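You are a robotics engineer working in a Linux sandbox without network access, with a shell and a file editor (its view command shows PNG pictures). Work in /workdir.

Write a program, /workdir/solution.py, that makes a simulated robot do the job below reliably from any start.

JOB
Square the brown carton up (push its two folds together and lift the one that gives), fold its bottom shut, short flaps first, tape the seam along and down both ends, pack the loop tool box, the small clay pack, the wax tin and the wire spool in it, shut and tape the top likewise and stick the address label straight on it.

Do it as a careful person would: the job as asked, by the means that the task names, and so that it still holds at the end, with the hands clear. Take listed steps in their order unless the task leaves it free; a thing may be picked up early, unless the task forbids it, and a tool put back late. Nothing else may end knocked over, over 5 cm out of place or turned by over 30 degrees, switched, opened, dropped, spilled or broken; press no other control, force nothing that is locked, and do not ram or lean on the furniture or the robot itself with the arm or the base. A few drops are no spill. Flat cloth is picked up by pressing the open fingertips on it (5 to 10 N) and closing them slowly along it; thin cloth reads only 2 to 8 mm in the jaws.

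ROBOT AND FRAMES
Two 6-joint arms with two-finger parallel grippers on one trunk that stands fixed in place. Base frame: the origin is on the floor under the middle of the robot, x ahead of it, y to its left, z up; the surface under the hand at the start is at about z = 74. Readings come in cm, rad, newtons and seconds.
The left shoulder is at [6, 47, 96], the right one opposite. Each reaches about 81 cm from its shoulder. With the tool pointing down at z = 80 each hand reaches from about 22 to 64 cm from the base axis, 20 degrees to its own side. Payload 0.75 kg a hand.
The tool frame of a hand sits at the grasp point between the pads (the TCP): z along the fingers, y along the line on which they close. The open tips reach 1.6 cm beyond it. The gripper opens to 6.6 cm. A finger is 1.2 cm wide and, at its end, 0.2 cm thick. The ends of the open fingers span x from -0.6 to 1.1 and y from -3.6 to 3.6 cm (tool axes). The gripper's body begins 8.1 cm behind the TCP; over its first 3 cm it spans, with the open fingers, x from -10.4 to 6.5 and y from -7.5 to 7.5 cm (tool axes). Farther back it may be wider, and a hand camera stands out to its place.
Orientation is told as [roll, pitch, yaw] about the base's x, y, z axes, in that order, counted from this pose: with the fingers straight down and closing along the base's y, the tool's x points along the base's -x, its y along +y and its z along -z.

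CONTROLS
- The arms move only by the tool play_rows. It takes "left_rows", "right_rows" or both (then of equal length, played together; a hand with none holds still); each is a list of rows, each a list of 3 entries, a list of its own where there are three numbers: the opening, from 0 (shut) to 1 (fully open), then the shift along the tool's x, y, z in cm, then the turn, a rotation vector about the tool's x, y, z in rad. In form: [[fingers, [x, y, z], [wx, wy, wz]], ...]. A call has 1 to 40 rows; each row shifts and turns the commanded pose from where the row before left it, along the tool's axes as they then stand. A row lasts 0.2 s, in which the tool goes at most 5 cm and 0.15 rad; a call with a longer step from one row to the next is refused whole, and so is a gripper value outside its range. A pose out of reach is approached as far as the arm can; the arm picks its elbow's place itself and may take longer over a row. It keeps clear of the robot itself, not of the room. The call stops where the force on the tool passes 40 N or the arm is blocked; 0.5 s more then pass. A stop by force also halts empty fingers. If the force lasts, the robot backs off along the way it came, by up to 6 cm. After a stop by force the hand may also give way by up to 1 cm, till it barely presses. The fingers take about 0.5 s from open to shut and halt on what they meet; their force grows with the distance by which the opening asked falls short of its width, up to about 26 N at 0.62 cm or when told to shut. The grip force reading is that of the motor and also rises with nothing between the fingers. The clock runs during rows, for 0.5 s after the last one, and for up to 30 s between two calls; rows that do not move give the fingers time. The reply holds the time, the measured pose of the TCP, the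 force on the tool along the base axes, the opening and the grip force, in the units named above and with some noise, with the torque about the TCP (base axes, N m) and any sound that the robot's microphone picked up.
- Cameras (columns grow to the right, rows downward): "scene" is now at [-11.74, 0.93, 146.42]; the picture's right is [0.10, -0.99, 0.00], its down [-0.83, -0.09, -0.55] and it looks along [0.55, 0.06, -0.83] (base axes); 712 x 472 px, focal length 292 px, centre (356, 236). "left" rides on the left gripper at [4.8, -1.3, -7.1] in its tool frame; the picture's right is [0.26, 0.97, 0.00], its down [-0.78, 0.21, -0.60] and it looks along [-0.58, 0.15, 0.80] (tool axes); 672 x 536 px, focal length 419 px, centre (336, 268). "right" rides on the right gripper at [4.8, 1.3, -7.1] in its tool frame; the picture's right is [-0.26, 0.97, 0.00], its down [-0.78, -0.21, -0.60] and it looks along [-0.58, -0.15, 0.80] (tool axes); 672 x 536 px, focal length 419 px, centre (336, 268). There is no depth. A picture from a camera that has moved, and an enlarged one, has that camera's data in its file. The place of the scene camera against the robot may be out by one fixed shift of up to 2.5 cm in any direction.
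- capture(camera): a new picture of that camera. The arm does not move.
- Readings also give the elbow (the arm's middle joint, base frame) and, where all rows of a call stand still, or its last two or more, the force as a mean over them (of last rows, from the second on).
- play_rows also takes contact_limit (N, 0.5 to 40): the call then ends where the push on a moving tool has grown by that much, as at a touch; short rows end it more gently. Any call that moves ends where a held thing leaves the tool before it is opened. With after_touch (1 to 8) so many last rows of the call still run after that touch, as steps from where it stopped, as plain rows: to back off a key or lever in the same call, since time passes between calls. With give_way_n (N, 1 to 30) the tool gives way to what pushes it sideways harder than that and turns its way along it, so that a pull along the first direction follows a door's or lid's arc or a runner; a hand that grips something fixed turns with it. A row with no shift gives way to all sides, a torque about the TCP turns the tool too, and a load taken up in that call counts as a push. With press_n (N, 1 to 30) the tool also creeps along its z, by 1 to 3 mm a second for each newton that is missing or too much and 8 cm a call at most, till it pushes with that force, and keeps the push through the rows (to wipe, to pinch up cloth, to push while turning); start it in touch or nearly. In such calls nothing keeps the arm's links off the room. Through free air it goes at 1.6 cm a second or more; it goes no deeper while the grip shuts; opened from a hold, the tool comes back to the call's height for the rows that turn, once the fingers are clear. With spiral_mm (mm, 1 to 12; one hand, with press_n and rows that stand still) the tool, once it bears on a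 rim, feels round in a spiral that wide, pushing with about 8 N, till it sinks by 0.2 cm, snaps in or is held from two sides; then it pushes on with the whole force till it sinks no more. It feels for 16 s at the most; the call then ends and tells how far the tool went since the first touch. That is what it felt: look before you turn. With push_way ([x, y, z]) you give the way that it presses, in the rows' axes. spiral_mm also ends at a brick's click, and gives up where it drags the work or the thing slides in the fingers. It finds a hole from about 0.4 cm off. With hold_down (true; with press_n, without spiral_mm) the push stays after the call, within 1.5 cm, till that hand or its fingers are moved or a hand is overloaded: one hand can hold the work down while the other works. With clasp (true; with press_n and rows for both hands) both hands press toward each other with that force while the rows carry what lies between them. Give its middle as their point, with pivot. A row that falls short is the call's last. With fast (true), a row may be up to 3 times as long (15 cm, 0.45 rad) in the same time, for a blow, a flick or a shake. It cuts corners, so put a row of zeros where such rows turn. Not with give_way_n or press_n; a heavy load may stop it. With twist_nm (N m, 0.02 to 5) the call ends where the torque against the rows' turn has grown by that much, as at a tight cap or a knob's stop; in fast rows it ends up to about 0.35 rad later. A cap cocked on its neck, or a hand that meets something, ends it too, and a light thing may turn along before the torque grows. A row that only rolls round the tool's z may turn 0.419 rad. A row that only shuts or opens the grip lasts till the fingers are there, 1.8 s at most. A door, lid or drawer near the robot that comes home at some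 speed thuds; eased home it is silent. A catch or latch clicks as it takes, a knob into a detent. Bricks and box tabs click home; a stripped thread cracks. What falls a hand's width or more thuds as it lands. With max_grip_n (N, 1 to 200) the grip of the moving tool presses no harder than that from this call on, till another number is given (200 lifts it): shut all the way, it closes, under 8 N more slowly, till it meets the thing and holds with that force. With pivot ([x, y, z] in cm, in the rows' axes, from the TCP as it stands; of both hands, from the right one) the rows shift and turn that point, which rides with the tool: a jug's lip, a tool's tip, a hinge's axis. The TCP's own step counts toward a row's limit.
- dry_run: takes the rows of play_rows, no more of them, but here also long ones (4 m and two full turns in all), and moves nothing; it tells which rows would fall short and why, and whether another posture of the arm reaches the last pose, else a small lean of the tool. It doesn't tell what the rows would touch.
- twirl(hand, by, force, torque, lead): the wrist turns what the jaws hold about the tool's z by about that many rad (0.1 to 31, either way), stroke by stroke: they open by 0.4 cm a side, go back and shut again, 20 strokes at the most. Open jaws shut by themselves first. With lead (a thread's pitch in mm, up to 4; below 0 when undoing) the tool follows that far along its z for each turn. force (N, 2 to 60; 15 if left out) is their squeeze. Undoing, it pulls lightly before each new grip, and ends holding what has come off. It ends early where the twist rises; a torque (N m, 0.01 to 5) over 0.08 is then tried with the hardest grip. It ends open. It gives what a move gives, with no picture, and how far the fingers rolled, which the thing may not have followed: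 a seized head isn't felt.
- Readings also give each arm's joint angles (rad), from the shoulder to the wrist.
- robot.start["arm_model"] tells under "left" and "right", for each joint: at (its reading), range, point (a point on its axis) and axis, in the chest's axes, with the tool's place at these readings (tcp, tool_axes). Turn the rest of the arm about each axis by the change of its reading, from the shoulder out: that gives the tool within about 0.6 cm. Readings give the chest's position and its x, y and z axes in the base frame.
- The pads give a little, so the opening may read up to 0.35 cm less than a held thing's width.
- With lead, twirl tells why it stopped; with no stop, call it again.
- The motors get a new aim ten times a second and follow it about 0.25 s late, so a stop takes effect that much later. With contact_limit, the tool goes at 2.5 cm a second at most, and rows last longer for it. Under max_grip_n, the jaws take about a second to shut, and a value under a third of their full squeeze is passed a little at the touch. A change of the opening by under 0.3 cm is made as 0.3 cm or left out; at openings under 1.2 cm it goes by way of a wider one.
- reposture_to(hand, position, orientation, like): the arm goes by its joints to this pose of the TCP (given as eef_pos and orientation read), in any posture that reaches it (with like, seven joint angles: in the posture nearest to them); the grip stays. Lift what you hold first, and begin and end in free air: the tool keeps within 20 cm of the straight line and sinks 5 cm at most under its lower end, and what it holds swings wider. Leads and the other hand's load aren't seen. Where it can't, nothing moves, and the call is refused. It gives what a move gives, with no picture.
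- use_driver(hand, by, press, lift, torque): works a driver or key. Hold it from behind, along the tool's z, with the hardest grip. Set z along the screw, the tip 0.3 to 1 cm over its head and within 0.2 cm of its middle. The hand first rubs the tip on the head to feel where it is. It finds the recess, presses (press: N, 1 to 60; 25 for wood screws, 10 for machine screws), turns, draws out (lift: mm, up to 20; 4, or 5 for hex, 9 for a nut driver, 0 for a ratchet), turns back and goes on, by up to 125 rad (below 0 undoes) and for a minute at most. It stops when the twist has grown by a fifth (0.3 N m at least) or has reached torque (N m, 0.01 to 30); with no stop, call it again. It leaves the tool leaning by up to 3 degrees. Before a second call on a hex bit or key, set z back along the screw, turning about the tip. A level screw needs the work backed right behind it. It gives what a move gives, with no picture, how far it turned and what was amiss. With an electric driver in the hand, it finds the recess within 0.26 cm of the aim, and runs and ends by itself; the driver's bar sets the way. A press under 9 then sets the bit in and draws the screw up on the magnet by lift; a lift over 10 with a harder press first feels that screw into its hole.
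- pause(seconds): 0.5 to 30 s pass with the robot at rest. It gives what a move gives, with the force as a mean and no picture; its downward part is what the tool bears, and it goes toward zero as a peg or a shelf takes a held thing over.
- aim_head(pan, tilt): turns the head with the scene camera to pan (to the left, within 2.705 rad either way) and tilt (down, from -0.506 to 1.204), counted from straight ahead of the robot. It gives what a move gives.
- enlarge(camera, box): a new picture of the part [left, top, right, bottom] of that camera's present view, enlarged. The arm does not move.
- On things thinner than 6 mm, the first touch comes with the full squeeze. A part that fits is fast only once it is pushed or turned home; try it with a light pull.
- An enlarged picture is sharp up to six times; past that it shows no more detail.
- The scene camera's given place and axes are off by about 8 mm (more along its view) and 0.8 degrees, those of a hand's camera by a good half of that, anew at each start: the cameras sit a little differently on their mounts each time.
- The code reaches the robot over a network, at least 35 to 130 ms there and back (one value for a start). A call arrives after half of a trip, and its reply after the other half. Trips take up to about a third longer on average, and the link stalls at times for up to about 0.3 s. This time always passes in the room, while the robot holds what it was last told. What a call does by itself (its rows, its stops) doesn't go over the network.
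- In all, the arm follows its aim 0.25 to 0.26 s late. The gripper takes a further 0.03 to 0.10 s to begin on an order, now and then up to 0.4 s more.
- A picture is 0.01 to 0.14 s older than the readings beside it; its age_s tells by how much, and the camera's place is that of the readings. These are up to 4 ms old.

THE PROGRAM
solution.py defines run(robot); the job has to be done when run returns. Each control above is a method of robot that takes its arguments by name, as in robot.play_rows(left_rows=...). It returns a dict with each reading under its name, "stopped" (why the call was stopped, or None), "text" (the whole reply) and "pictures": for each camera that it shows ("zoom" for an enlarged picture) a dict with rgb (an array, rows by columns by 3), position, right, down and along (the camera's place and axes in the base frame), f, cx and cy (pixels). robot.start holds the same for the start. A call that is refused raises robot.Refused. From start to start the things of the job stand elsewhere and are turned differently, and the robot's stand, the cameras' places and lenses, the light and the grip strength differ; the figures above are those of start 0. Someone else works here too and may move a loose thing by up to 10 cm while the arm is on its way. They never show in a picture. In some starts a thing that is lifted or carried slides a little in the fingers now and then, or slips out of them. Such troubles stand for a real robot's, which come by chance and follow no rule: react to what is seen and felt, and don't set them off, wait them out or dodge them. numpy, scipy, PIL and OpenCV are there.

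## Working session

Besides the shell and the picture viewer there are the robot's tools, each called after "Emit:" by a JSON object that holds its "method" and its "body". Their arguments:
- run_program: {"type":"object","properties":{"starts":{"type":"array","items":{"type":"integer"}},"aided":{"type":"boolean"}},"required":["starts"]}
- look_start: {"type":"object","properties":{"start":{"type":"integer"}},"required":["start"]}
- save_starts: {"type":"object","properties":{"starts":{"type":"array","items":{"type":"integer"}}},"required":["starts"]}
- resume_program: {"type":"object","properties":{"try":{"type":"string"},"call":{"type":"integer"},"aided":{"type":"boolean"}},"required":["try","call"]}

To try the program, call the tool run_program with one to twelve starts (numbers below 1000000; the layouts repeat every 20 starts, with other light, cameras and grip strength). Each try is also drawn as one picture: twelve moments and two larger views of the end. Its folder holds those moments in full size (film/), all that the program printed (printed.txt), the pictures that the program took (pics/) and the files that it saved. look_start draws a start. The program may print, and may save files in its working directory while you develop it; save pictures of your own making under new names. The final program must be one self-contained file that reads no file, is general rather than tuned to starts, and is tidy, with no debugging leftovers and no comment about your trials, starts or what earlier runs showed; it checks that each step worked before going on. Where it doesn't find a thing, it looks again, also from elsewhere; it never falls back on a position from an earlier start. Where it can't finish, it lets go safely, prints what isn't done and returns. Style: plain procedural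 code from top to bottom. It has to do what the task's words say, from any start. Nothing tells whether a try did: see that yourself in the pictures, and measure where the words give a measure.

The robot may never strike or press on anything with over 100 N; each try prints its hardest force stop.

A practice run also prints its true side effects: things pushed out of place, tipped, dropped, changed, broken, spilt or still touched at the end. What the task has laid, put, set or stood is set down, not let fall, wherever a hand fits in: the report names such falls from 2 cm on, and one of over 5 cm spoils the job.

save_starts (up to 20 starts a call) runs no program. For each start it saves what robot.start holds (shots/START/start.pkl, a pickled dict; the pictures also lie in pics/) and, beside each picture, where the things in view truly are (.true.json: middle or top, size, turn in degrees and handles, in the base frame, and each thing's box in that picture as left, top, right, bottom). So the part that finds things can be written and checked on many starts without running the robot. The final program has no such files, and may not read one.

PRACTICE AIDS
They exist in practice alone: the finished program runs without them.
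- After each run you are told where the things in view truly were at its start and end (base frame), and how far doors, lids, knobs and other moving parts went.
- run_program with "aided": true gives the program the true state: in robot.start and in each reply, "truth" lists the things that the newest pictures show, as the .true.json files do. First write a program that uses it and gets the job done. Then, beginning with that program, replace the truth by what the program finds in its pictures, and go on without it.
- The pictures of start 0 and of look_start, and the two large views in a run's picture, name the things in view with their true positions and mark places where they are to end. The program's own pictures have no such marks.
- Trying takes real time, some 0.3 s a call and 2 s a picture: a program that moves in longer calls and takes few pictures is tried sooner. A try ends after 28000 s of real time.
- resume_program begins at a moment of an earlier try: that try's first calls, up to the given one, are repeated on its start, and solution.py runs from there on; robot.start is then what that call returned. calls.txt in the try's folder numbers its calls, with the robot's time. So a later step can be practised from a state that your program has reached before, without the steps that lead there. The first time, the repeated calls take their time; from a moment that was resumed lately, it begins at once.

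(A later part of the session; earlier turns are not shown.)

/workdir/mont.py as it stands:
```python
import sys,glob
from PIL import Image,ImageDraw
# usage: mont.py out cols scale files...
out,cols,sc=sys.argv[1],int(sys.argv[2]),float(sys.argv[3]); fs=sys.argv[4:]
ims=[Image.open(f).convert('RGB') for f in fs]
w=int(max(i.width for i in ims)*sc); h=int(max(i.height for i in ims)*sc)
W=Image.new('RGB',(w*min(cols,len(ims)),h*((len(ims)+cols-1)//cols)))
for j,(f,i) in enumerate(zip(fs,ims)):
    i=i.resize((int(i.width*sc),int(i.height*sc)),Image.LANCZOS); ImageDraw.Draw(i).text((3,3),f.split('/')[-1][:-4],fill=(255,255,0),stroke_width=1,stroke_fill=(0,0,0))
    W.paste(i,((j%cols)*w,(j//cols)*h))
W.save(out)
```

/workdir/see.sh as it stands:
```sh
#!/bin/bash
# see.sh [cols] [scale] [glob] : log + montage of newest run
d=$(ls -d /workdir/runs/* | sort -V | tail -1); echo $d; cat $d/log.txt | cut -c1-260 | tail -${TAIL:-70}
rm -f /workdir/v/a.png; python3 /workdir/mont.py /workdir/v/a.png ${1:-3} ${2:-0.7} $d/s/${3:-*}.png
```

```bash
cd /workdir && TAIL=120 ./see.sh 4 0.5 | cut -c1-130
```

```text
/workdir/runs/063_start6
frame [34.03 -7.86 91.2 ] 13.897176315015358
left 0.19554310034650194
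right -5.093229871926011
  [213] TEXT ['right hand out of reach, approached as far as the arm can: row 12 (row 12: joint 6 at its end (1 is at the shoulder
bent l tip [28.3 -3.  94.7] e [-0. -0.  0.] er [-0. -0. -0.] F [0. 0. 4.] w 0.27 q [ 0.8  0.5  1.6  1.3  1.  -1. ]
bent r tip [ 40.3 -13.   94.7] e [0. 0. 0.] er [0. 0. 0.] F [-0.  0.  4.] w 0.26 q [ 0.5  0.1  2.2  1.7  0.6 -3. ]
bent bb=41 fb=45 lb=100 rb=97 lt=0 rt=0 bw=91 lw=89 rw=89 ([33.3, -8.6, 90.7], -78.0)
  [218] TEXT ['right hand out of reach, approached as far as the arm can: row 1 (row 1: joint 6 at its end (1 is at the shoulder);
rest l tip [30.8  3.1 98.4] e [ 0.1  0.1 -0.4] er [0. 0. 0.] F [ 4. -4. -1.] w 3.33 q [ 0.7  0.3  1.7  1.2  1.1 -0.9]
rest r tip [ 38.5 -18.9  98.7] e [ 0.1 -0.  -0.3] er [-0.  0. -0.] F [ 5.  3. -1.] w 3.25 q [ 0.4 -0.1  2.3  1.5  0.7 -2.8]
rest bb=22 fb=24 lb=100 rb=97 lt=0 rt=0 bw=93 lw=87 rw=87 ([33.0, -8.2, 90.6], -83.0)
== done bend call 225 t 329.4
frame [33.99 -7.88 91.2 ] 6.911227119024681
45 l tip [39.1 -6.9 96. ] e [0.8 0.5 0.6] er [-0. -0.  1.] F [ 8. -6.  1.] w 0.0 q [0.9 0.6 1.2 0.7 0.8 0.5]
45 r tip [29.2 -8.2 96. ] e [-0.5  0.2  0.5] er [0. 0. 1.] F [-7. -3.  1.] w 0.0 q [0.8 0.  2.  0.9 0.7 0.1]
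45 bb=34 fb=39 lb=100 rb=97 bt=0 ft=1 bw=93 lw=87 rw=87 ([33.0, -8.2, 90.6], -83.0)
70 l tip [37.9 -7.2 94.6] e [1.  0.3 1.3] er [-1. -1.  1.] F [ 7. -4.  5.] w 0.0 q [0.9 0.6 1.3 0.7 0.7 0.5]
70 r tip [30.7 -7.8 94.3] e [-0.4  0.4  1. ] er [ 1. -0.  0.] F [-6. -2.  5.] w 0.0 q [0.8 0.1 2.  1.  0.7 0. ]
70 bb=53 fb=62 lb=100 rb=97 bt=0 ft=1 bw=93 lw=87 rw=87 ([33.0, -8.2, 90.6], -83.0)
104 l tip [36.8 -7.6 91.5] e [0.4 0.1 1.3] er [-1. -1.  1.] F [ 2. -1.  7.] w 0.0 q [0.9 0.6 1.4 0.8 0.7 0.4]
104 r tip [31.6 -7.7 91.5] e [-0.   0.4  1.3] er [ 1. -0.  0.] F [-0.  0. 11.] w 0.0 q [ 0.7  0.2  2.   1.1  0.6 -0.1]
104 bb=90 fb=91 lb=100 rb=97 bt=0 ft=1 bw=93 lw=87 rw=87 ([32.9, -8.2, 90.6], -83.0)
frame [33.89 -7.88 91.2 ] 6.911227119024681
held l tip [33.3 -0.8 92. ] e [ 0.2 -0.4  1.7] er [-2. -1.  0.] F [ 2. -2. 10.] w 4.66 q [0.9 0.3 1.8 1.  0.5 1.8]
held bb=88 fb=88 lb=100 rb=97 bt=0 ft=1 lt=0 bw=93 lw=87 ([33.1, -8.2, 90.6], -84.0)
== done longs call 254 t 381.6
frame [34.1  -7.86 91.2 ] 6.34019174590991
ready r tip [ 39.4 -34.5 100.1] e [ 0.  -0.1  0. ] er [0. 0. 0.] F [  2.  -0. -10.] w 2.18 q [ 0.7 -0.1  2.8 -2.5  1.2  0.3]
   roller -3.1 -0.0 -5.5 [-0.07, 0.18, 0.11]
ready bb=90 fb=90 lb=100 rb=97 ft=1 lt=0 bw=93 lw=87 ([33.1, -8.2, 90.6], -84.0)
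[ 0.01 -0.01  0.    0.02 -0.01 -0.01]
== done gun call 268 t 404.2
  [269] TEXT ['heard: rip']
(1.8, -5.5, -32) r tip [ 38.7 -30.2 100.3] e [-0.1 -0.5  0.2] er [-1. -0. -1.] F [-1. -9. -2.] w 2.18 q [ 0.9 -0.1  2.7 -2.2  1.2 
   roller 1.1 0.1 -5.6 [-0.58, 0.15, 0.12]
(1.8, -5.5, -32) bb=90 fb=90 lb=100 rb=97 ft=1 lt=0 bw=93 lw=87 ([33.6, -6.0, 90.6], -79.0)
(1.8, -0.3, -32) r tip [ 38.6 -29.7 105.2] e [-0.2 -0.1 -0.2] er [-2. -0.  0.] F [  1.  -2. -11.] w 2.19 q [ 0.9 -0.3  2.6 -2.2  1
   roller 1.3 -0.2 -0.9 [-0.53, -0.21, -0.16]
(1.8, -0.3, -32) bb=90 fb=90 lb=100 rb=97 ft=1 lt=0 bw=93 lw=87 ([33.6, -6.0, 90.6], -79.0)
(1, 0.6, -15) r tip [ 38.  -25.4 109.7] e [-0.3  0.3  0.4] er [ 0. -1.  1.] F [ 1. -3. -8.] w 2.18 q [ 1.1 -0.3  2.5 -2.   1.1 -0.
   roller 1.3 -0.3 1.0 [0.02, 0.07, 0.14]
(1, 0.6, -15) bb=90 fb=90 lb=100 rb=97 ft=1 lt=0 bw=93 lw=87 ([33.6, -6.0, 90.6], -79.0)
(2, 0.3, 0) r tip [ 37.3 -19.8 111.2] e [-0.4  0.2  0.7] er [-0. -1.  1.] F [-1. -5. -5.] w 2.18 q [ 1.2 -0.2  2.3 -1.9  1.1 -0.9]
   roller 2.1 -0.0 0.9 [0.06, 0.14, 0.15]
(2, 0.3, 0) bb=90 fb=90 lb=100 rb=97 ft=1 lt=0 bw=93 lw=87 ([33.6, -6.0, 90.6], -79.0)
  [277] TEXT ['heard: snap, rip']
(3, -1, 15) r tip [ 36.7 -13.8 110.8] e [-0.3  0.3  1.4] er [-1. -2.  2.] F [-0. -4.  1.] w 2.18 q [ 1.3  0.   2.1 -1.9  1.2 -1.2]
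   roller 3.0 0.5 0.5 [-0.02, -0.13, 0.06]
(3, -1, 15) bb=90 fb=91 lb=100 rb=97 ft=1 lt=0 bw=93 lw=87 ([33.6, -6.0, 90.6], -79.0)
  [279] TEXT ['heard: rip, rip']
(10, -1, 15) r tip [ 35.9  -6.7 110.8] e [-0.4  0.4  1.5] er [-1. -2.  2.] F [ 0. -7. -1.] w 2.18 q [ 1.3  0.2  1.9 -1.8  1.3 -1.3
   roller 10.1 0.4 0.5 [0.05, 0.01, 0.15]
(10, -1, 15) bb=90 fb=91 lb=100 rb=97 ft=1 lt=0 bw=93 lw=87 ([33.6, -6.0, 90.6], -79.0)
== done tape1 call 280 t 423.1
side l tip [39.1  0.  91.9] e [-0.1 -0.7  2.1] er [-2. -0.  1.] F [ 6. -5. 19.] w 1.63 q [0.7 0.9 0.8 0.9 1.6 1.3]
   roller 10.4 0.3 0.5 [0.1, -0.02, 0.07]
side bb=90 fb=90 lb=100 rb=97 bt=0 lt=0 bw=93 lw=87 ([33.6, -6.0, 90.6], -79.0)
== done side call 285 t 431.6
  [286] TEXT ['heard: rip']
(21, -1, 25) r tip [ 33.9   7.4 110.3] e [-0.8  0.3  1.5] er [-1. -2.  1.] F [-2. -9. -4.] w 2.18 q [ 1.4  0.6  1.2 -1.7  1.3 -1.8
   roller 21.1 -0.0 0.5 [0.13, 0.06, 0.19]
(21, -1, 25) bb=90 fb=90 lb=100 rb=97 bt=0 lt=0 bw=93 lw=87 ([33.6, -6.0, 90.6], -79.0)
(22.5, -0.5, 40) r tip [ 33.4  13.4 109.2] e [-0.6  0.3  1.8] er [-1. -2.  1.] F [ -2. -14.  -5.] w 2.18 q [ 1.5  0.9  0.7 -1.6  1
   roller 22.6 0.3 1.4 [0.22, -0.05, 0.17]
(22.5, -0.5, 40) bb=90 fb=90 lb=100 rb=97 bt=0 lt=0 bw=93 lw=87 ([33.6, -6.0, 90.6], -79.0)
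  [290] TEXT ['heard: snap']
(23.5, -0.5, 44) r tip [ 33.2  15.1 108.3] e [-0.6 -0.   1.7] er [-1. -2.  1.] F [-1. -9. -3.] w 2.18 q [ 1.5  1.1  0.3 -1.6  1.3 
   roller 23.3 0.2 1.3 [0.27, 0.0, 0.14]
(23.5, -0.5, 44) bb=90 fb=90 lb=100 rb=97 bt=0 lt=0 bw=93 lw=87 ([33.6, -6.0, 90.6], -79.0)
  [292] TEXT ['heard: rip']
(23, -2, 46) r tip [ 32.8  15.5 107. ] e [-1.   0.3  2.2] er [-2. -4.  1.] F [ 0.  6. -2.] w 2.18 q [ 1.5  1.1  0.3 -1.6  1.3 -2.5
   roller 22.8 0.2 0.7 [-0.08, -0.07, -0.11]
(23, -2, 46) bb=90 fb=90 lb=100 rb=97 bt=0 lt=0 bw=93 lw=87 ([33.6, -6.0, 90.6], -79.0)
  [294] TEXT ['heard: rip']
(22.3, -5, 46) r tip [ 32.7  15.1 105.9] e [-1.2  0.5  4.1] er [-3. -5.  2.] F [ 1. 15.  6.] w 2.24 q [ 1.5  1.1  0.6 -1.7  1.3 -2
   roller 22.1 0.5 -0.2 [-0.69, -0.03, 0.11]
(22.3, -5, 46) bb=90 fb=90 lb=100 rb=97 bt=0 lt=0 bw=93 lw=87 ([33.6, -6.0, 90.6], -79.0)
== done tape2 call 295 t 447.2
```

View /workdir/v/a.png

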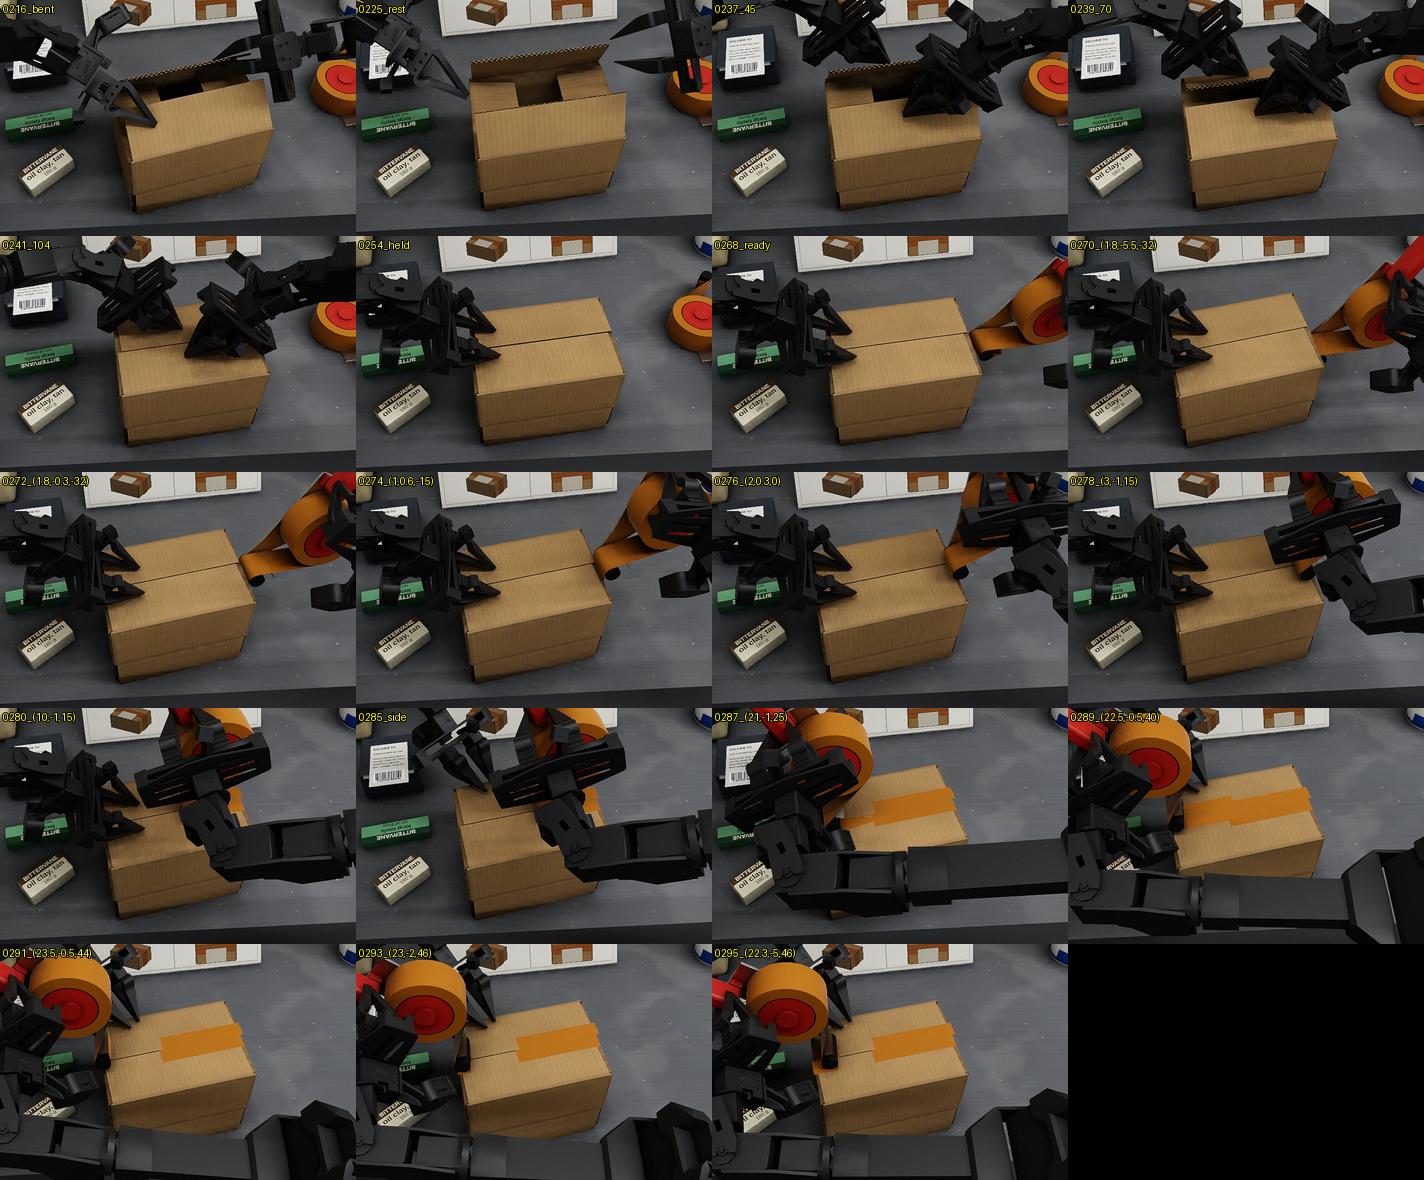

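```bash
cd /workdir && cat dev/motion.py
```

```text
import re

import cv2
import numpy as np
from scipy.ndimage import map_coordinates
from scipy.optimize import least_squares
from scipy.spatial.transform import Rotation as Rot

HANDS = ('left', 'right')
TABLE = 74.0
UP = np.array([0.0, 0.0, 1.0])
DOWN = np.diag([-1.0, 1.0, -1.0])
SHOULDER = {'left': np.array([6.0, 47.0, 96.0]), 'right': np.array([6.0, -47.0, 96.0])}
SIGN = {'left': -1, 'right': 1}
Q_LOW = np.array([-3.054, -1.815, 0.035, -3.054, -1.8326, -3.054])
Q_HIGH = np.array([3.054, 1.2217, 3.1067, 3.054, 2.199, 3.054])
HAND_LENGTH = 19.97
TIP = np.array([0.25, 0.0, 1.56])
STIFFNESS = np.array([43.0, 265.0, 227.0, 10.4, 37.1, 10.4])
SAG = np.radians([0.0, 0.19, 0.075, 0.55, 0.25, 0.0])
FRICTION = np.radians([0.17, 0.35, 0.25, 0.26, 0.22, 0.18])
LOAD_FRICTION = np.radians([0.0, 0.085, 0.06, 0.0, 0.0, 0.0])
S = {}


class Failure(Exception):
    pass


# ---------------------------------------------------------------- geometry

def vec(*v):
    return np.array(v, float)


def unit(v):
    return np.asarray(v, float) / np.linalg.norm(v)


def turn(v):
    return Rot.from_rotvec(np.asarray(v, float)).as_matrix()


def rotvec(R):
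    return Rot.from_matrix(R).as_rotvec()


def cos_sin(degrees):
    return np.cos(np.radians(degrees)), np.sin(np.radians(degrees))


def rx(degrees):
    c, s = cos_sin(degrees)
    return np.array([[1, 0, 0], [0, c, -s], [0, s, c]])


def ry(degrees):
    c, s = cos_sin(degrees)
    return np.array([[c, 0, s], [0, 1, 0], [-s, 0, c]])


def rz(degrees):
    c, s = cos_sin(degrees)
    return np.array([[c, -s, 0], [s, c, 0], [0, 0, 1]])


def axes(z, x=None, y=None):
    """The rotation with the given z axis whose x (or y) axis is nearest to the given one."""
    z = unit(z)
    if x is None:
        x = np.cross(y, z)
    x = unit(np.asarray(x, float) - z * np.dot(x, z))
    return np.stack([x, np.cross(z, x), z], 1)


# ---------------------------------------------------------------- the arms

def links(hand, q):
    """Joint axes, elbow, wrist and the tool's axes."""
    s, d = SIGN[hand], np.degrees(q)
    upper = rz(s * d[0]) @ ry(d[1])
    fore = upper @ ry(d[2])
    rolled = fore @ rz(s * d[3])
    R = rolled @ ry(d[4]) @ rz(s * d[5])
    elbow = SHOULDER[hand] + upper @ vec(6, 0, 30)
    hinges = np.array([s * UP, upper[:, 1], upper[:, 1], s * fore[:, 2], rolled[:, 1], s * R[:, 2]])
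    return hinges, elbow, elbow + 30 * fore[:, 2], R


def fk(hand, q):
    _, _, wrist, R = links(hand, q)
    return wrist + HAND_LENGTH * R[:, 2], R


def ik(hand, p, R, flip=1):
    """Joint angles for a pose, with the wrist bent to the side given by flip."""
    s = SIGN[hand]
    w = np.asarray(p) - HAND_LENGTH * R[:, 2] - SHOULDER[hand]
    upper, kink = np.hypot(6, 30), np.arctan2(6, 30)
    c = np.clip((w @ w - upper ** 2 - 900) / (60 * upper), -1, 1)
    bend = np.arccos(c)
    q0 = np.arctan2(w[1], w[0])
    q1 = np.arctan2(np.hypot(w[0], w[1]), w[2]) - np.arctan2(30 * np.sin(bend), upper + 30 * c) - kink
    M = (rz(np.degrees(q0)) @ ry(np.degrees(q1 + bend + kink))).T @ R
    return vec(s * q0, q1, bend + kink, s * np.arctan2(flip * M[1, 2], flip * M[0, 2]),
               flip * np.arccos(np.clip(M[2, 2], -1, 1)), s * np.arctan2(flip * M[2, 1], -flip * M[2, 0]))


def slack(q):
    """How far a posture is from the joints' ends, the stretched arm and the straight wrist."""
    return min((q - Q_LOW).min(), (Q_HIGH - q).min(), q[2] - 0.45, abs(q[4]) - 0.15, 2.0 - q[4])


def ease(hand, path, flip=1):
    """The least slack along a path; below zero also where the wrist would have to spin round."""
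    q = np.array([ik(hand, *point[:2], flip) for point in path])
    return min(min(slack(a) for a in q), 1 - np.abs(np.diff(q, axis=0)).max(initial=0))


def leverage(hand, q, point):
    """Rows: the torque in N m at each joint for 1 N at the point."""
    hinges, elbow, wrist, _ = links(hand, q)
    roots = np.array([SHOULDER[hand], SHOULDER[hand], elbow, elbow, wrist, wrist])
    return np.cross(hinges, point - roots) / 100


def weight(hand, q):
    """The torque of the arm's own weight at each joint."""
    _, elbow, wrist, R = links(hand, q)
    parts = ((2, 7.8, 0.35 * SHOULDER[hand] + 0.65 * elbow), (3, 2.9, 0.6 * elbow + 0.4 * wrist),
             (4, 3.9, 0.2 * elbow + 0.8 * wrist), (6, 7.8, wrist + R @ vec(-1, 0, 9)))
    return -sum(load * leverage(hand, q, centre)[:, 2] * (np.arange(6) < last) for last, load, centre in parts)


def note(reply):
    S['read'].update({key: value for key, value in reply.items() if key != 'pictures'})
    return reply


def read_pose(hand):
    r = S['read']
    return np.array(r[hand + '_eef_pos']), Rot.from_euler('xyz', r[hand + '_orientation']).as_matrix() @ DOWN


def read_joints(hand):
    return np.delete(S['read'][hand + '_joint angles'], 2)


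def joints(hand):
    return read_joints(hand) + S[hand]['offset']


def pose(hand):
    return fk(hand, joints(hand))


def tip(hand):
    p, R = pose(hand)
    return p + R @ TIP


def width(hand):
    return S['read'][hand + '_width']


def force(hand):
    return np.array(S['read'][hand + '_contact_force'])


def begin(robot):
    S.clear()
    S['read'] = {}
    note(robot.start)
    for hand in HANDS:
        S[hand] = dict(offset=np.zeros(6), mount=np.zeros(6), grip=1.0, load=None, carrying=False, sent=read_pose(hand))
        rest(hand)


def rest(hand):
    """Takes the place where the arm stands for its aim."""
    arm = S[hand]
    arm.update(aim=pose(hand), q=joints(hand), way=np.zeros(6), trim=np.zeros(6), goal=(*arm['sent'], arm['grip']))


def command(hand, q):
    """The pose to ask for so that the soft, rubbing joints come to rest at q."""
    arm = S[hand]
    arm['way'] = np.clip(arm['way'] + (q - arm['q']) / 0.004, -1, 1)
    arm['q'] = q
    torque = weight(hand, q)
    lead = arm['way'] * (FRICTION + LOAD_FRICTION * np.abs(torque)) - SAG * torque + arm['trim']
    if arm['load'] is not None:
        p, R = fk(hand, q)
        lead = lead + arm['load'][0] * leverage(hand, q, p + R @ arm['load'][1])[:, 2] / STIFFNESS
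    return fk(hand, q - arm['offset'] + lead)


def swing(robot, hand, p, R):
    """Goes to a pose by the joints, through free air, never below the straight line."""
    arm = S[hand]
    start, goal = arm['q'], ik(hand, p, R)
    low, path = arm['aim'][0][2], []
    for t in np.linspace(0, 1, 2 + int(np.abs((goal - start) * vec(2, 2, 1.5, 1, 1, 1)).max() / 0.12))[1:]:
        place, facing = fk(hand, start + (goal - start) * t)
        place[2] = max(place[2], low + (p[2] - low) * t)
        path.append((place, facing))
    arm['trim'] = np.zeros(6)
    return play(robot, {hand: path})


def line(a, b, step=2.0, angle=0.1, count=None):
    w = rotvec(a[1].T @ b[1])
    if count is None:
        count = int(max(1, np.ceil(np.linalg.norm(b[0] - a[0]) / step), np.ceil(np.linalg.norm(w) / angle)))
    return [(a[0] + (b[0] - a[0]) * t, a[1] @ turn(w * t)) for t in np.arange(1, count + 1) / count]


def play(robot, paths, **options):
    """Leads the hands along lists of poses, in step with each other; a pose may carry a new opening.

    Gives None, or why the motion was cut short."""
    hands, goals = tuple(paths) if options else HANDS, []
    for k in range(max(len(path) for path in paths.values())):
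        for hand, path in paths.items():
            arm, point = S[hand], path[min(k, len(path) - 1)]
            arm['aim'], arm['grip'] = point[:2], point[2] if len(point) > 2 else arm['grip']
            arm['goal'] = (*command(hand, ik(hand, *arm['aim'], np.sign(arm['q'][4]))), float(np.clip(arm['grip'], 0, 1)))
        goals.append({hand: S[hand]['goal'] for hand in hands})
    while goals:
        trail, done = {hand: [S[hand]['sent']] for hand in hands}, []
        for k, goal in enumerate(goals):
            pieces = max(len(line(trail[hand][-1], goal[hand], 4.8, 0.145)) for hand in hands)
            done += [k] * (pieces - 1) + [k + 1]
            for hand in hands:
                trail[hand] += [(p, R, goal[hand][2]) for p, R in line(trail[hand][-1], goal[hand], count=pieces)]
        rows = {hand + '_rows': [[b[2], (a[1].T @ (b[0] - a[0])).tolist(), rotvec(a[1].T @ b[1]).tolist()]
                                 for a, b in zip(poses, poses[1:41])] for hand, poses in trail.items()}
        reply = note(robot.play_rows(**rows, **options))
        why, last = reply['stopped'], min(40, len(done))
        if not why and 'out of reach' in reply['text']:
            for hand in paths:
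                anchor(robot, hand)
            return 'out of reach'
        for hand in hands:
            S[hand]['sent'] = sent_after_stop(hand, trail[hand], why) if why else trail[hand][last][:2]
        if why and 'left the tool' in why and not any(S[hand]['carrying'] for hand in paths):
            row = re.search(r'row (\d+)', why)
            goals = goals[min(done[min(int(row[1]), last) - 1 if row else last - 1], len(goals) - 1):]
        elif why:
            for hand in paths:
                rest(hand)
            return why
        else:
            goals = goals[done[last - 1]:]
    return None


def anchor(robot, hand):
    """Makes the commanded pose known again by sending the arm to where it stands."""
    r, S[hand]['sent'] = S['read'], read_pose(hand)
    try:
        note(robot.reposture_to(hand=hand, position=list(r[hand + '_eef_pos']), orientation=list(r[hand + '_orientation']),
                                like=list(r[hand + '_joint angles'])))
    except robot.Refused:
        pass
    rest(hand)


def sent_after_stop(hand, poses, why):
    row = re.search(r'row (\d+)', why)
    if not row or "row's line" not in why:
        return read_pose(hand)
    a, b = poses[int(row[1]) - 1:int(row[1]) + 1]
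    d = b[0] - a[0]
    t = (read_pose(hand)[0] - a[0]) @ d / max(d @ d, 1e-9)
    return a[0] + t * d, a[1] @ turn(rotvec(a[1].T @ b[1]) * np.clip(t, 0, 1))


def move(robot, hand, p=None, R=None, step=2.0, angle=0.1, **options):
    a = S[hand]['aim']
    b = (a[0] if p is None else np.array(p, float), a[1] if R is None else R)
    return play(robot, {hand: line(a, b, step, angle)}, **options)


def shift(robot, hand, d, **options):
    return move(robot, hand, S[hand]['aim'][0] + np.asarray(d, float), **options)


def grip(robot, hand, opening, rows=2, **options):
    S[hand]['grip'] = opening
    return play(robot, {hand: [S[hand]['aim']] * rows}, **options)


def settle(robot, *hands, within=0.15, times=3):
    """Trims the commands till the hands stand at their aims."""
    for _ in range(times):
        off = [h for h in hands if within < np.linalg.norm(pose(h)[0] - S[h]['aim'][0]) < 4]
        if not off:
            break
        for hand in off:
            arm = S[hand]
            error = arm['q'] - joints(hand)
            worth = np.abs(error) > 0.0015
            arm['way'] = np.where(worth, np.sign(error), arm['way'])
            arm['trim'] = arm['trim'] + error * worth
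        play(robot, {hand: [S[hand]['aim']] * 2 for hand in off})
```

```bash
cd /workdir && cat dev/job.py && cat solution.py && cat dev/dbg.py && cat see.sh
```

```text
from vision import *

SIDE = {'left': 1, 'right': -1}
OTHER = {'left': 'right', 'right': 'left'}
LEFT = vec(0, 1, 0)
HALF_LENGTH, HALF_WIDTH = 11.15, 7.65


def at(point, R, *opening):
    """The pose that puts the fingertips at a point."""
    return (point - R @ TIP, R, *opening)


def leaning(toward, degrees, x):
    """The tool pointing down, with its wrist leant toward a side."""
    c, s = cos_sin(degrees)
    return axes(-s * np.asarray(toward) - c * UP, x=x)


def approach(robot, hand, p, R, opening=None, by=None):
    """Comes to a pose from a point a little off it, from behind and above if none is given."""
    if opening is not None:
        S[hand]['grip'] = opening
    swing(robot, hand, p + (3 * UP - 5 * R[:, 2] if by is None else by), R)
    move(robot, hand, p, step=1.5)
    settle(robot, hand)


def withdraw(robot, hand, back=6, up=3):
    shift(robot, hand, up * UP - back * S[hand]['aim'][1][:, 2])


def park(robot, *hands):
    for hand in hands:
        swing(robot, hand, PARK[hand], DOWN)


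def on_long_flap(hand, box, along, angle, tilt=None, gap=0):
    """The pose with the jaws astride a long flap: the near one for the left hand, the far one for the right.

    Angles count inward from upright; with a gap, the inner finger lies on the flap."""
    (c, u, w), k = box, SIDE[hand]
    flap, tool = (np.array(cos_sin(a)) @ [UP, k * w] for a in (angle, angle if tilt is None else tilt))
    R = axes(-np.array(cos_sin(18 + 4 * along if hand == 'left' else 48)) @ [tool, k * u], x=k * u)
    point = c - k * HALF_WIDTH * w + along * k * u + (4.5 + 0.3 * gap) * flap
    return at(point - gap / 2 * R[:, 1] * np.sign(k * w @ R[:, 1]), R, gap / 6.6)


def pinch_long_flap(robot, hand, box, along, angle):
    p, R, _ = on_long_flap(hand, box, along, angle)
    approach(robot, hand, p, R, 0.6, -8 * R[:, 2])
    grip(robot, hand, 0, 4)


def let_go(robot, hand):
    grip(robot, hand, 0.5, 3)
    withdraw(robot, hand, 7, 1)


def carry_box(robot, hand, box, goal):
    """Takes the light carton, held by a flap, to another place."""
    p, R = S[hand]['aim']
    angle = np.degrees(np.arctan2(np.cross(box[1], goal[1])[2], box[1] @ goal[1]))
    play(robot, {hand: [(box[0] + t * (goal[0] - box[0]) + rz(t * angle) @ (p - box[0]) + min(1, 5 * t, 5 - 5 * t) * 0.8 * UP,
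                         rz(t * angle) @ R) for t in np.linspace(0, 1, 16)[1:]]})
    settle(robot, hand)


def through(keys, count=5):
    """Points on the straight lines from key to key."""
    return [point for a, b in zip(keys, keys[1:]) for point in np.linspace(a, b, count + 1)[1:]]


def bend_long_flaps(robot, box, along, start, angle):
    """Bends the two pinched long flaps alike, and eases them back to where they stay."""
    keys = [(start, start, 0)] + ([(angle, angle, 0)] if angle > -30 else [(-28, -28, 0), (-30, -28, 3.5), (angle, -28, 3.5)])
    play(robot, {hand: [on_long_flap(hand, box, along, *key) for key in through(keys, 12)] for hand in HANDS})
    DEBUG(robot, 'bent', *HANDS)
    note(robot.pause(seconds=4))
    keys = [keys[-1], (0.45 * angle, 0.45 * angle, keys[-1][2])]
    play(robot, {hand: [on_long_flap(hand, box, along, *key) for key in through(keys, 8)] for hand in HANDS})


def over_short_hinge(hand, box, inward, height, lean, gap):
    """The pose that puts the inner fingertip at a place measured from the hinge of the hand's short flap."""
    (c, u, w), k = box, SIDE[hand]
    R = leaning(k * u, lean, k * w)
    point = c + k * (HALF_LENGTH - inward) * u + (height - 0.4) * UP - (3.2 if hand == 'left' else 5) * w
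    return at(point + gap / 2 * R[:, 1] * np.sign(k * u @ R[:, 1]), R, gap / 6.6)


def fold_short_flap(robot, hand, box):
    """Pushes a short flap in next to the near wall, then nips it against its wall so that it will stay level."""
    keys = [(-2.4, 5.8, 30, 0), (0, 6, 30, 0), (3.6, 5.2, 30, 0), (5.4, 3.6, 20, 0), (5.6, 2.6, 14, 6.6), (5.5, -0.9, 14, 6.6),
            (4.7, -2.1, 14, 5.8), (3.2, -2.8, 14, 4.2), (1.3, -2.8, 14, 1.35)]
    approach(robot, hand, *over_short_hinge(hand, box, *keys[0]), 6 * UP + SIDE[hand] * box[1])
    for i, j in ((0, 2), (2, 4), (4, 5), (5, 7), (7, 8)):
        play(robot, {hand: [over_short_hinge(hand, box, *key) for key in through(keys[i:j + 1])]})
        DEBUG(robot, j, hand)


def release_short_flaps(robot, box):
    note(robot.pause(seconds=10))
    keys = [(1.3, -2.8, 14, 1.35), (3, -2, 14, 4.2), (3, 2, 14, 4.6), (1, 9, 14, 4.6)]
    play(robot, {hand: [over_short_hinge(hand, box, *key) for key in through(keys)] for hand in HANDS})


def press_long_flaps(robot, box):
    """Pushes both half-shut long flaps down at once, so that the carton stays where it is."""
    c, u, w = box

    def arc(hand, angle):
        k, (cos, sin) = SIDE[hand], cos_sin(angle)
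        r = np.interp(angle, [0, 90], [6.2, 5.2])
        point = c + k * (HALF_WIDTH - r * sin + cos) * w + (r * cos + 0.3 * sin) * UP
        return at(point, leaning(k * LEFT, 45, vec(-1, 0, 0)))
    for hand in HANDS:
        approach(robot, hand, *arc(hand, 8), 0, 6 * UP + 3 * SIDE[hand] * w)
    for lo, hi in ((8, 45), (45, 70), (70, 104)):
        play(robot, {hand: [arc(hand, a) for a in np.linspace(lo, hi, 9)[1:]] for hand in HANDS})
        DEBUG(robot, hi, *HANDS)
    note(robot.pause(seconds=6))
    play(robot, {hand: [arc(hand, a) for a in np.linspace(100, 30, 9)] for hand in HANDS})
    for hand in HANDS:
        withdraw(robot, hand, 5, 4)


def hold_seam(robot, box):
    """Holds both long flaps down with the open left hand, one finger on each."""
    c, u, w = box
    R = leaning(u, 45, -u)
    path = [at(c + 7.5 * u + (5.3 * cos + 0.3) * UP, R, min(1, (HALF_WIDTH - 5.3 * sin - 0.2) / 3.3))
            for cos, sin in map(cos_sin, np.linspace(40, 104, 10))]
    approach(robot, 'left', *path[0], 3 * UP)
    play(robot, {'left': path})


ROLLER, ROLL, GUN_LOAD = vec(-18.5, -3.17, -0.7), vec(-7.8, 2.8, -0.7), (3.8, vec(-8.5, 1.4, -0.4))


def gun_facing(yaw, pitch, lean):
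    c, s = cos_sin(lean)
    return rz(yaw) @ ry(pitch) @ axes([1, 0, 0], x=[0, s, c])


def gun_rising(handle, yaw):
    """The way from the gun lying on its side to the gun standing on its nose, the table bearing it all the while."""
    path = []
    for turned, pitch, lean, dx, dy in through([(-90, 90, -90, 0, 0), (-63, 50, -75, 4, -1), (-40, 20, -42, 9, -1)], 10):
        R = gun_facing(yaw + turned, pitch, lean)
        z, p = R[2], handle + rz(yaw - 5) @ vec(dx, dy, 0)
        flat = vec(z[0], z[1], 0) / (np.hypot(z[0], z[1]) + 0.02)
        p[2] = TABLE + 0.2 - min((c - r * flat - 2.7 * np.sign(z[2]) * UP) @ z for c, r in ((ROLLER, 1.25), (ROLL, 5.3)))
        path.append((p, R))
    return path


def take_gun(robot, handle, yaw):
    approach(robot, 'right', handle + 4 * UP, rz(yaw) @ DOWN, 0.8, 8 * UP)
    move(robot, 'right', handle, step=1)
    grip(robot, 'right', 0, 4)
    play(robot, {'right': gun_rising(handle, yaw)})
    S['right']['load'] = GUN_LOAD
    move(robot, 'right', S['right']['aim'][0] + vec(-3, 0, 14), gun_facing(-25, 5, -15))


def return_gun(robot, handle, yaw):
    path = gun_rising(handle, yaw)[::-1] + [(handle, rz(yaw) @ DOWN)]
    move(robot, 'right', path[0][0] + vec(-3, 0, 14), gun_facing(-25, 5, -15))
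    move(robot, 'right', *path[0])
    S['right']['load'] = None
    play(robot, {'right': path})
    grip(robot, 'right', 0.8, 3)
    shift(robot, 'right', 12 * UP)


def roller_pose(box, along, height, lean):
    """The pose that puts the gun's roller at a place measured from the right end of the seam."""
    c, u, w = box
    R = axes(w, x=np.array(cos_sin(lean)) @ [UP, u])
    return c + (along - HALF_LENGTH - 0.2) * u + (height + 0.2) * UP - R @ ROLLER, R


def roll(robot, box, *keys):
    for key in keys:
        move(robot, 'right', *roller_pose(box, *key), step=0.5, angle=0.05)
        DEBUG(robot, key, 'right')


def hold_far_flap(robot, box):
    """Bears on the carton with the left hand, beside the gun's way."""
    c, u, w = box
    side = unit(0.6 * w + 0.45 * u)
    R = leaning(side, 48, -side)
    approach(robot, 'left', *at(c + 6 * w + 8 * u + 1.5 * UP, R), 0.25, 5 * UP + 3 * u)
    shift(robot, 'left', -3 * UP, step=0.5)


def DEBUG(robot, *a): pass
import sys; sys.path.insert(0,'/workdir/dev')
from dbg import *
import job; from job import *
G=vec(1.0,.3,0); V=vec(34,-7,88)
def DEBUG(robot,tag,*hands):
    st(tag,*hands)
    if S.get('box') is not None:
        c,u,w=S['box']; p,R=pose('right'); r=p+R@ROLLER-(c-11.35*u+.2*UP); log('   roller',round(r@u,1),round(r@w,1),round(r[2],1),S['read']['right_wrist_torque'])
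    if S.get('pics'): snap(robot,str(tag).replace(' ',''),V,19)
    else: take(robot,'scene')
    angles(tag)
job.DEBUG=DEBUG
def hinge(name): t=TT['brown carton '+name]; return np.array(t['pivot'])+G
def frame(robot,end='bottom'):
    take(robot,'scene')
    b,f=hinge(f'back {end} flap'),hinge(f'front {end} flap'); ax=np.array(TT[f'brown carton back {end} flap']['axis'])
    u=unit(ax*[1,1,0]*np.sign(ax[1])); w=np.cross(u,UP); c=min(b,f,key=lambda p:p@w)+7.65*w; c[2]=91.2 if end=='bottom' else 84.1; log('frame',c,np.degrees(np.arctan2(-u[0],u[1]))); return c,u,w
def stand(robot): pass
def place(robot):
    let_go(robot,'right'); park(robot,'right')
    box=frame(robot); u=rz(11)@LEFT; goal=vec(33.5,-9.5,box[0][2]),u,np.cross(u,UP)
    pinch_long_flap(robot,'left',box,4.5,0); carry_box(robot,'left',box,goal); DEBUG(robot,'placed','left')
def flare(robot):
    box=frame(robot); S['pics']=1; pinch_long_flap(robot,'right',box,4.5,0); bend_long_flaps(robot,box,4.5,0,-28); let_go(robot,'right'); DEBUG(robot,'flared'); S['pics']=0
def shortr(robot):
    fold_short_flap(robot,'right',frame(robot))
def shortl(robot):
    let_go(robot,'left'); box=frame(robot)
    fold_short_flap(robot,'left',box); release_short_flaps(robot,box); DEBUG(robot,'rest')
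def bend(robot):
    box=frame(robot); S['pics']=1
    for h in HANDS: log(h,ease(h,[on_long_flap(h,box,6.5,a) for a in range(-28,52,4)])); pinch_long_flap(robot,h,box,6.5,-11)
    bend_long_flaps(robot,box,6.5,-11,50)
    for h in HANDS: let_go(robot,h)
    DEBUG(robot,'rest')
def longs(robot):
    take(robot,'scene'); assert min(TT[f'brown carton {k} bottom flap']['now'] for k in ('left','right'))>80
    press_long_flaps(robot,frame(robot)); park(robot,'right'); hold_seam(robot,frame(robot)); DEBUG(robot,'held','left')
def gun(robot):
    assert min(TT[f'brown carton {k} bottom flap']['now'] for k in ('front','back'))>85
    take_gun(robot,vec(40.8,-45.15,76.3),5); box=S['box']=frame(robot); S['pics']=1
    move(robot,'right',*roller_pose(box,-3,-5.5,-32)); settle(robot,'right'); DEBUG(robot,'ready','right'); log(S['right']['trim'])
def tape1(robot):
    box=S['box']
    roll(robot,box,(1.8,-5.5,-32),(1.8,-.3,-32),(1,.6,-15),(2,.3,0),(3,-1,15),(10,-1,15))
def side(robot):
    box=S['box']; shift(robot,'left',4*UP+5*box[1]); hold_far_flap(robot,box); DEBUG(robot,'side','left')
def tape2(robot):
    box=S['box']
    roll(robot,box,(21,-1,25),(22.5,-.5,40),(23.5,-.5,44),(23,-2,46),(22.3,-5,46))
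def run(robot): drive(robot,[stand,place,flare,shortr,shortl,bend,longs,gun,tape1,side,tape2])
import pickle,json,os,sys,traceback
import numpy as np
from vision import *
np.set_printoptions(precision=2,suppress=True,linewidth=200)
class Counter:
    def __init__(s,robot,n=0): s._r=robot; s.n=n; s.start=robot.start; s.Refused=robot.Refused
    def __getattr__(s,name):
        f=getattr(s._r,name)
        def g(**k):
            s.n+=1
            r=f(**k)
            if 'truth' in r: T.clear(); T.update({t['name']:t for t in r['truth']}); TT.update(T)
            if r.get('stopped'): log(f'  [{s.n}] STOP',r['stopped'][:150])
            extra=[l for l in r['text'].split('\n') if l and not l.startswith(('left_','right_','time_s','chest','head pan','right joints','left joints','stopped','stops so','taken')) and 'times; it has' not in l and 'the force is the mean' not in l]
            if extra and name!='dry_run': log(f'  [{s.n}] TEXT',extra)
            return r
        return g
T={}; TT={}; REC=[]
_log=[None]
def log(*a):
    if _log[0] is None: _log[0]=open('log.txt','w')
    print(*a,file=_log[0],flush=True)
def st(tag,*hands):
    for h in hands or HANDS:
        REC.append((tag,h,S[h]['sent'],read_joints(h),force(h),np.array(S['read'][h+'_wrist_torque']),S[h]['way'].copy())); pickle.dump(REC,open('rec.pkl','wb'))
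        p,R=pose(h); a=S[h]['aim']
        log(tag,h[0],'tip',tip(h).round(1),'e',(p-a[0]).round(1),'er',np.degrees(rotvec(R@a[1].T)).round(0),'F',force(h).round(0),'w',width(h),'q',joints(h).round(1))
def snap(robot,tag,P=None,h=25,cam='scene'):
    p=close_up(robot,np.array(P,float),h) if cam=='scene' and P is not None else take(robot,cam)
    keep(p,f'{robot.n:04d}_{tag}')
    return p
def keep(p,name):
    os.makedirs('s',exist_ok=True)
    cv2.imwrite(f's/{name}.png',p['rgb'][:,:,::-1]); pickle.dump(({k:v for k,v in p.items() if k!='rgb'},dict(T)),open(f's/{name}.pkl','wb'))
def fetch(f):
    p,t=pickle.load(open(f[:-4]+'.pkl','rb')); p['rgb']=cv2.imread(f)[:,:,::-1].copy(); p['T']=t; return p
def angles(tag):
    d={''.join(w[0] for w in n[13:].replace(' flap','').split()):t['now'] for n,t in T.items() if 'now' in t and 'carton' in n}
    c=T.get('brown carton inside')
    log(tag,' '.join(f'{k}={d[k]:.0f}' for k in sorted(d,key=lambda k:k[::-1])), (c['top'],c['yaw']) if c else '')
def drive(robot,stages):
    resumed=robot.start.get('time_s',1)!=0
    if resumed:
        src,name=open('/workdir/resume.txt').read().split()[:2]
        n,state,t,tt=pickle.load(open(f'/workdir/runs/{src}/ck_{name}.pkl','rb'))
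        robot=Counter(robot,n); S.clear(); S.update(state); [(S[h].setdefault('carrying',False),S[h].setdefault('goal',(*S[h]['sent'],S[h]['grip']))) for h in HANDS]; T.update(t); TT.update(tt)
        names=[s.__name__ for s in stages]
        stages=stages[names.index(name)+1:]
    else:
        robot=Counter(robot); begin(robot); T.update({t['name']:t for t in robot.start.get('truth',[])}); TT.update(T)
    try:
        for s in stages:
            s(robot)
            pickle.dump((robot.n,S,T,TT),open(f'ck_{s.__name__}.pkl','wb'))
            log('== done',s.__name__,'call',robot.n,'t',S['read']['time_s'])
    except Exception:
        log(traceback.format_exc()); print('EXC',traceback.format_exc()[-300:])
#!/bin/bash
# see.sh [cols] [scale] [glob] : log + montage of newest run
d=$(ls -d /workdir/runs/* | sort -V | tail -1); echo $d; cat $d/log.txt | cut -c1-260 | tail -${TAIL:-70}
rm -f /workdir/v/a.png; python3 /workdir/mont.py /workdir/v/a.png ${1:-3} ${2:-0.7} $d/s/${3:-*}.png
```

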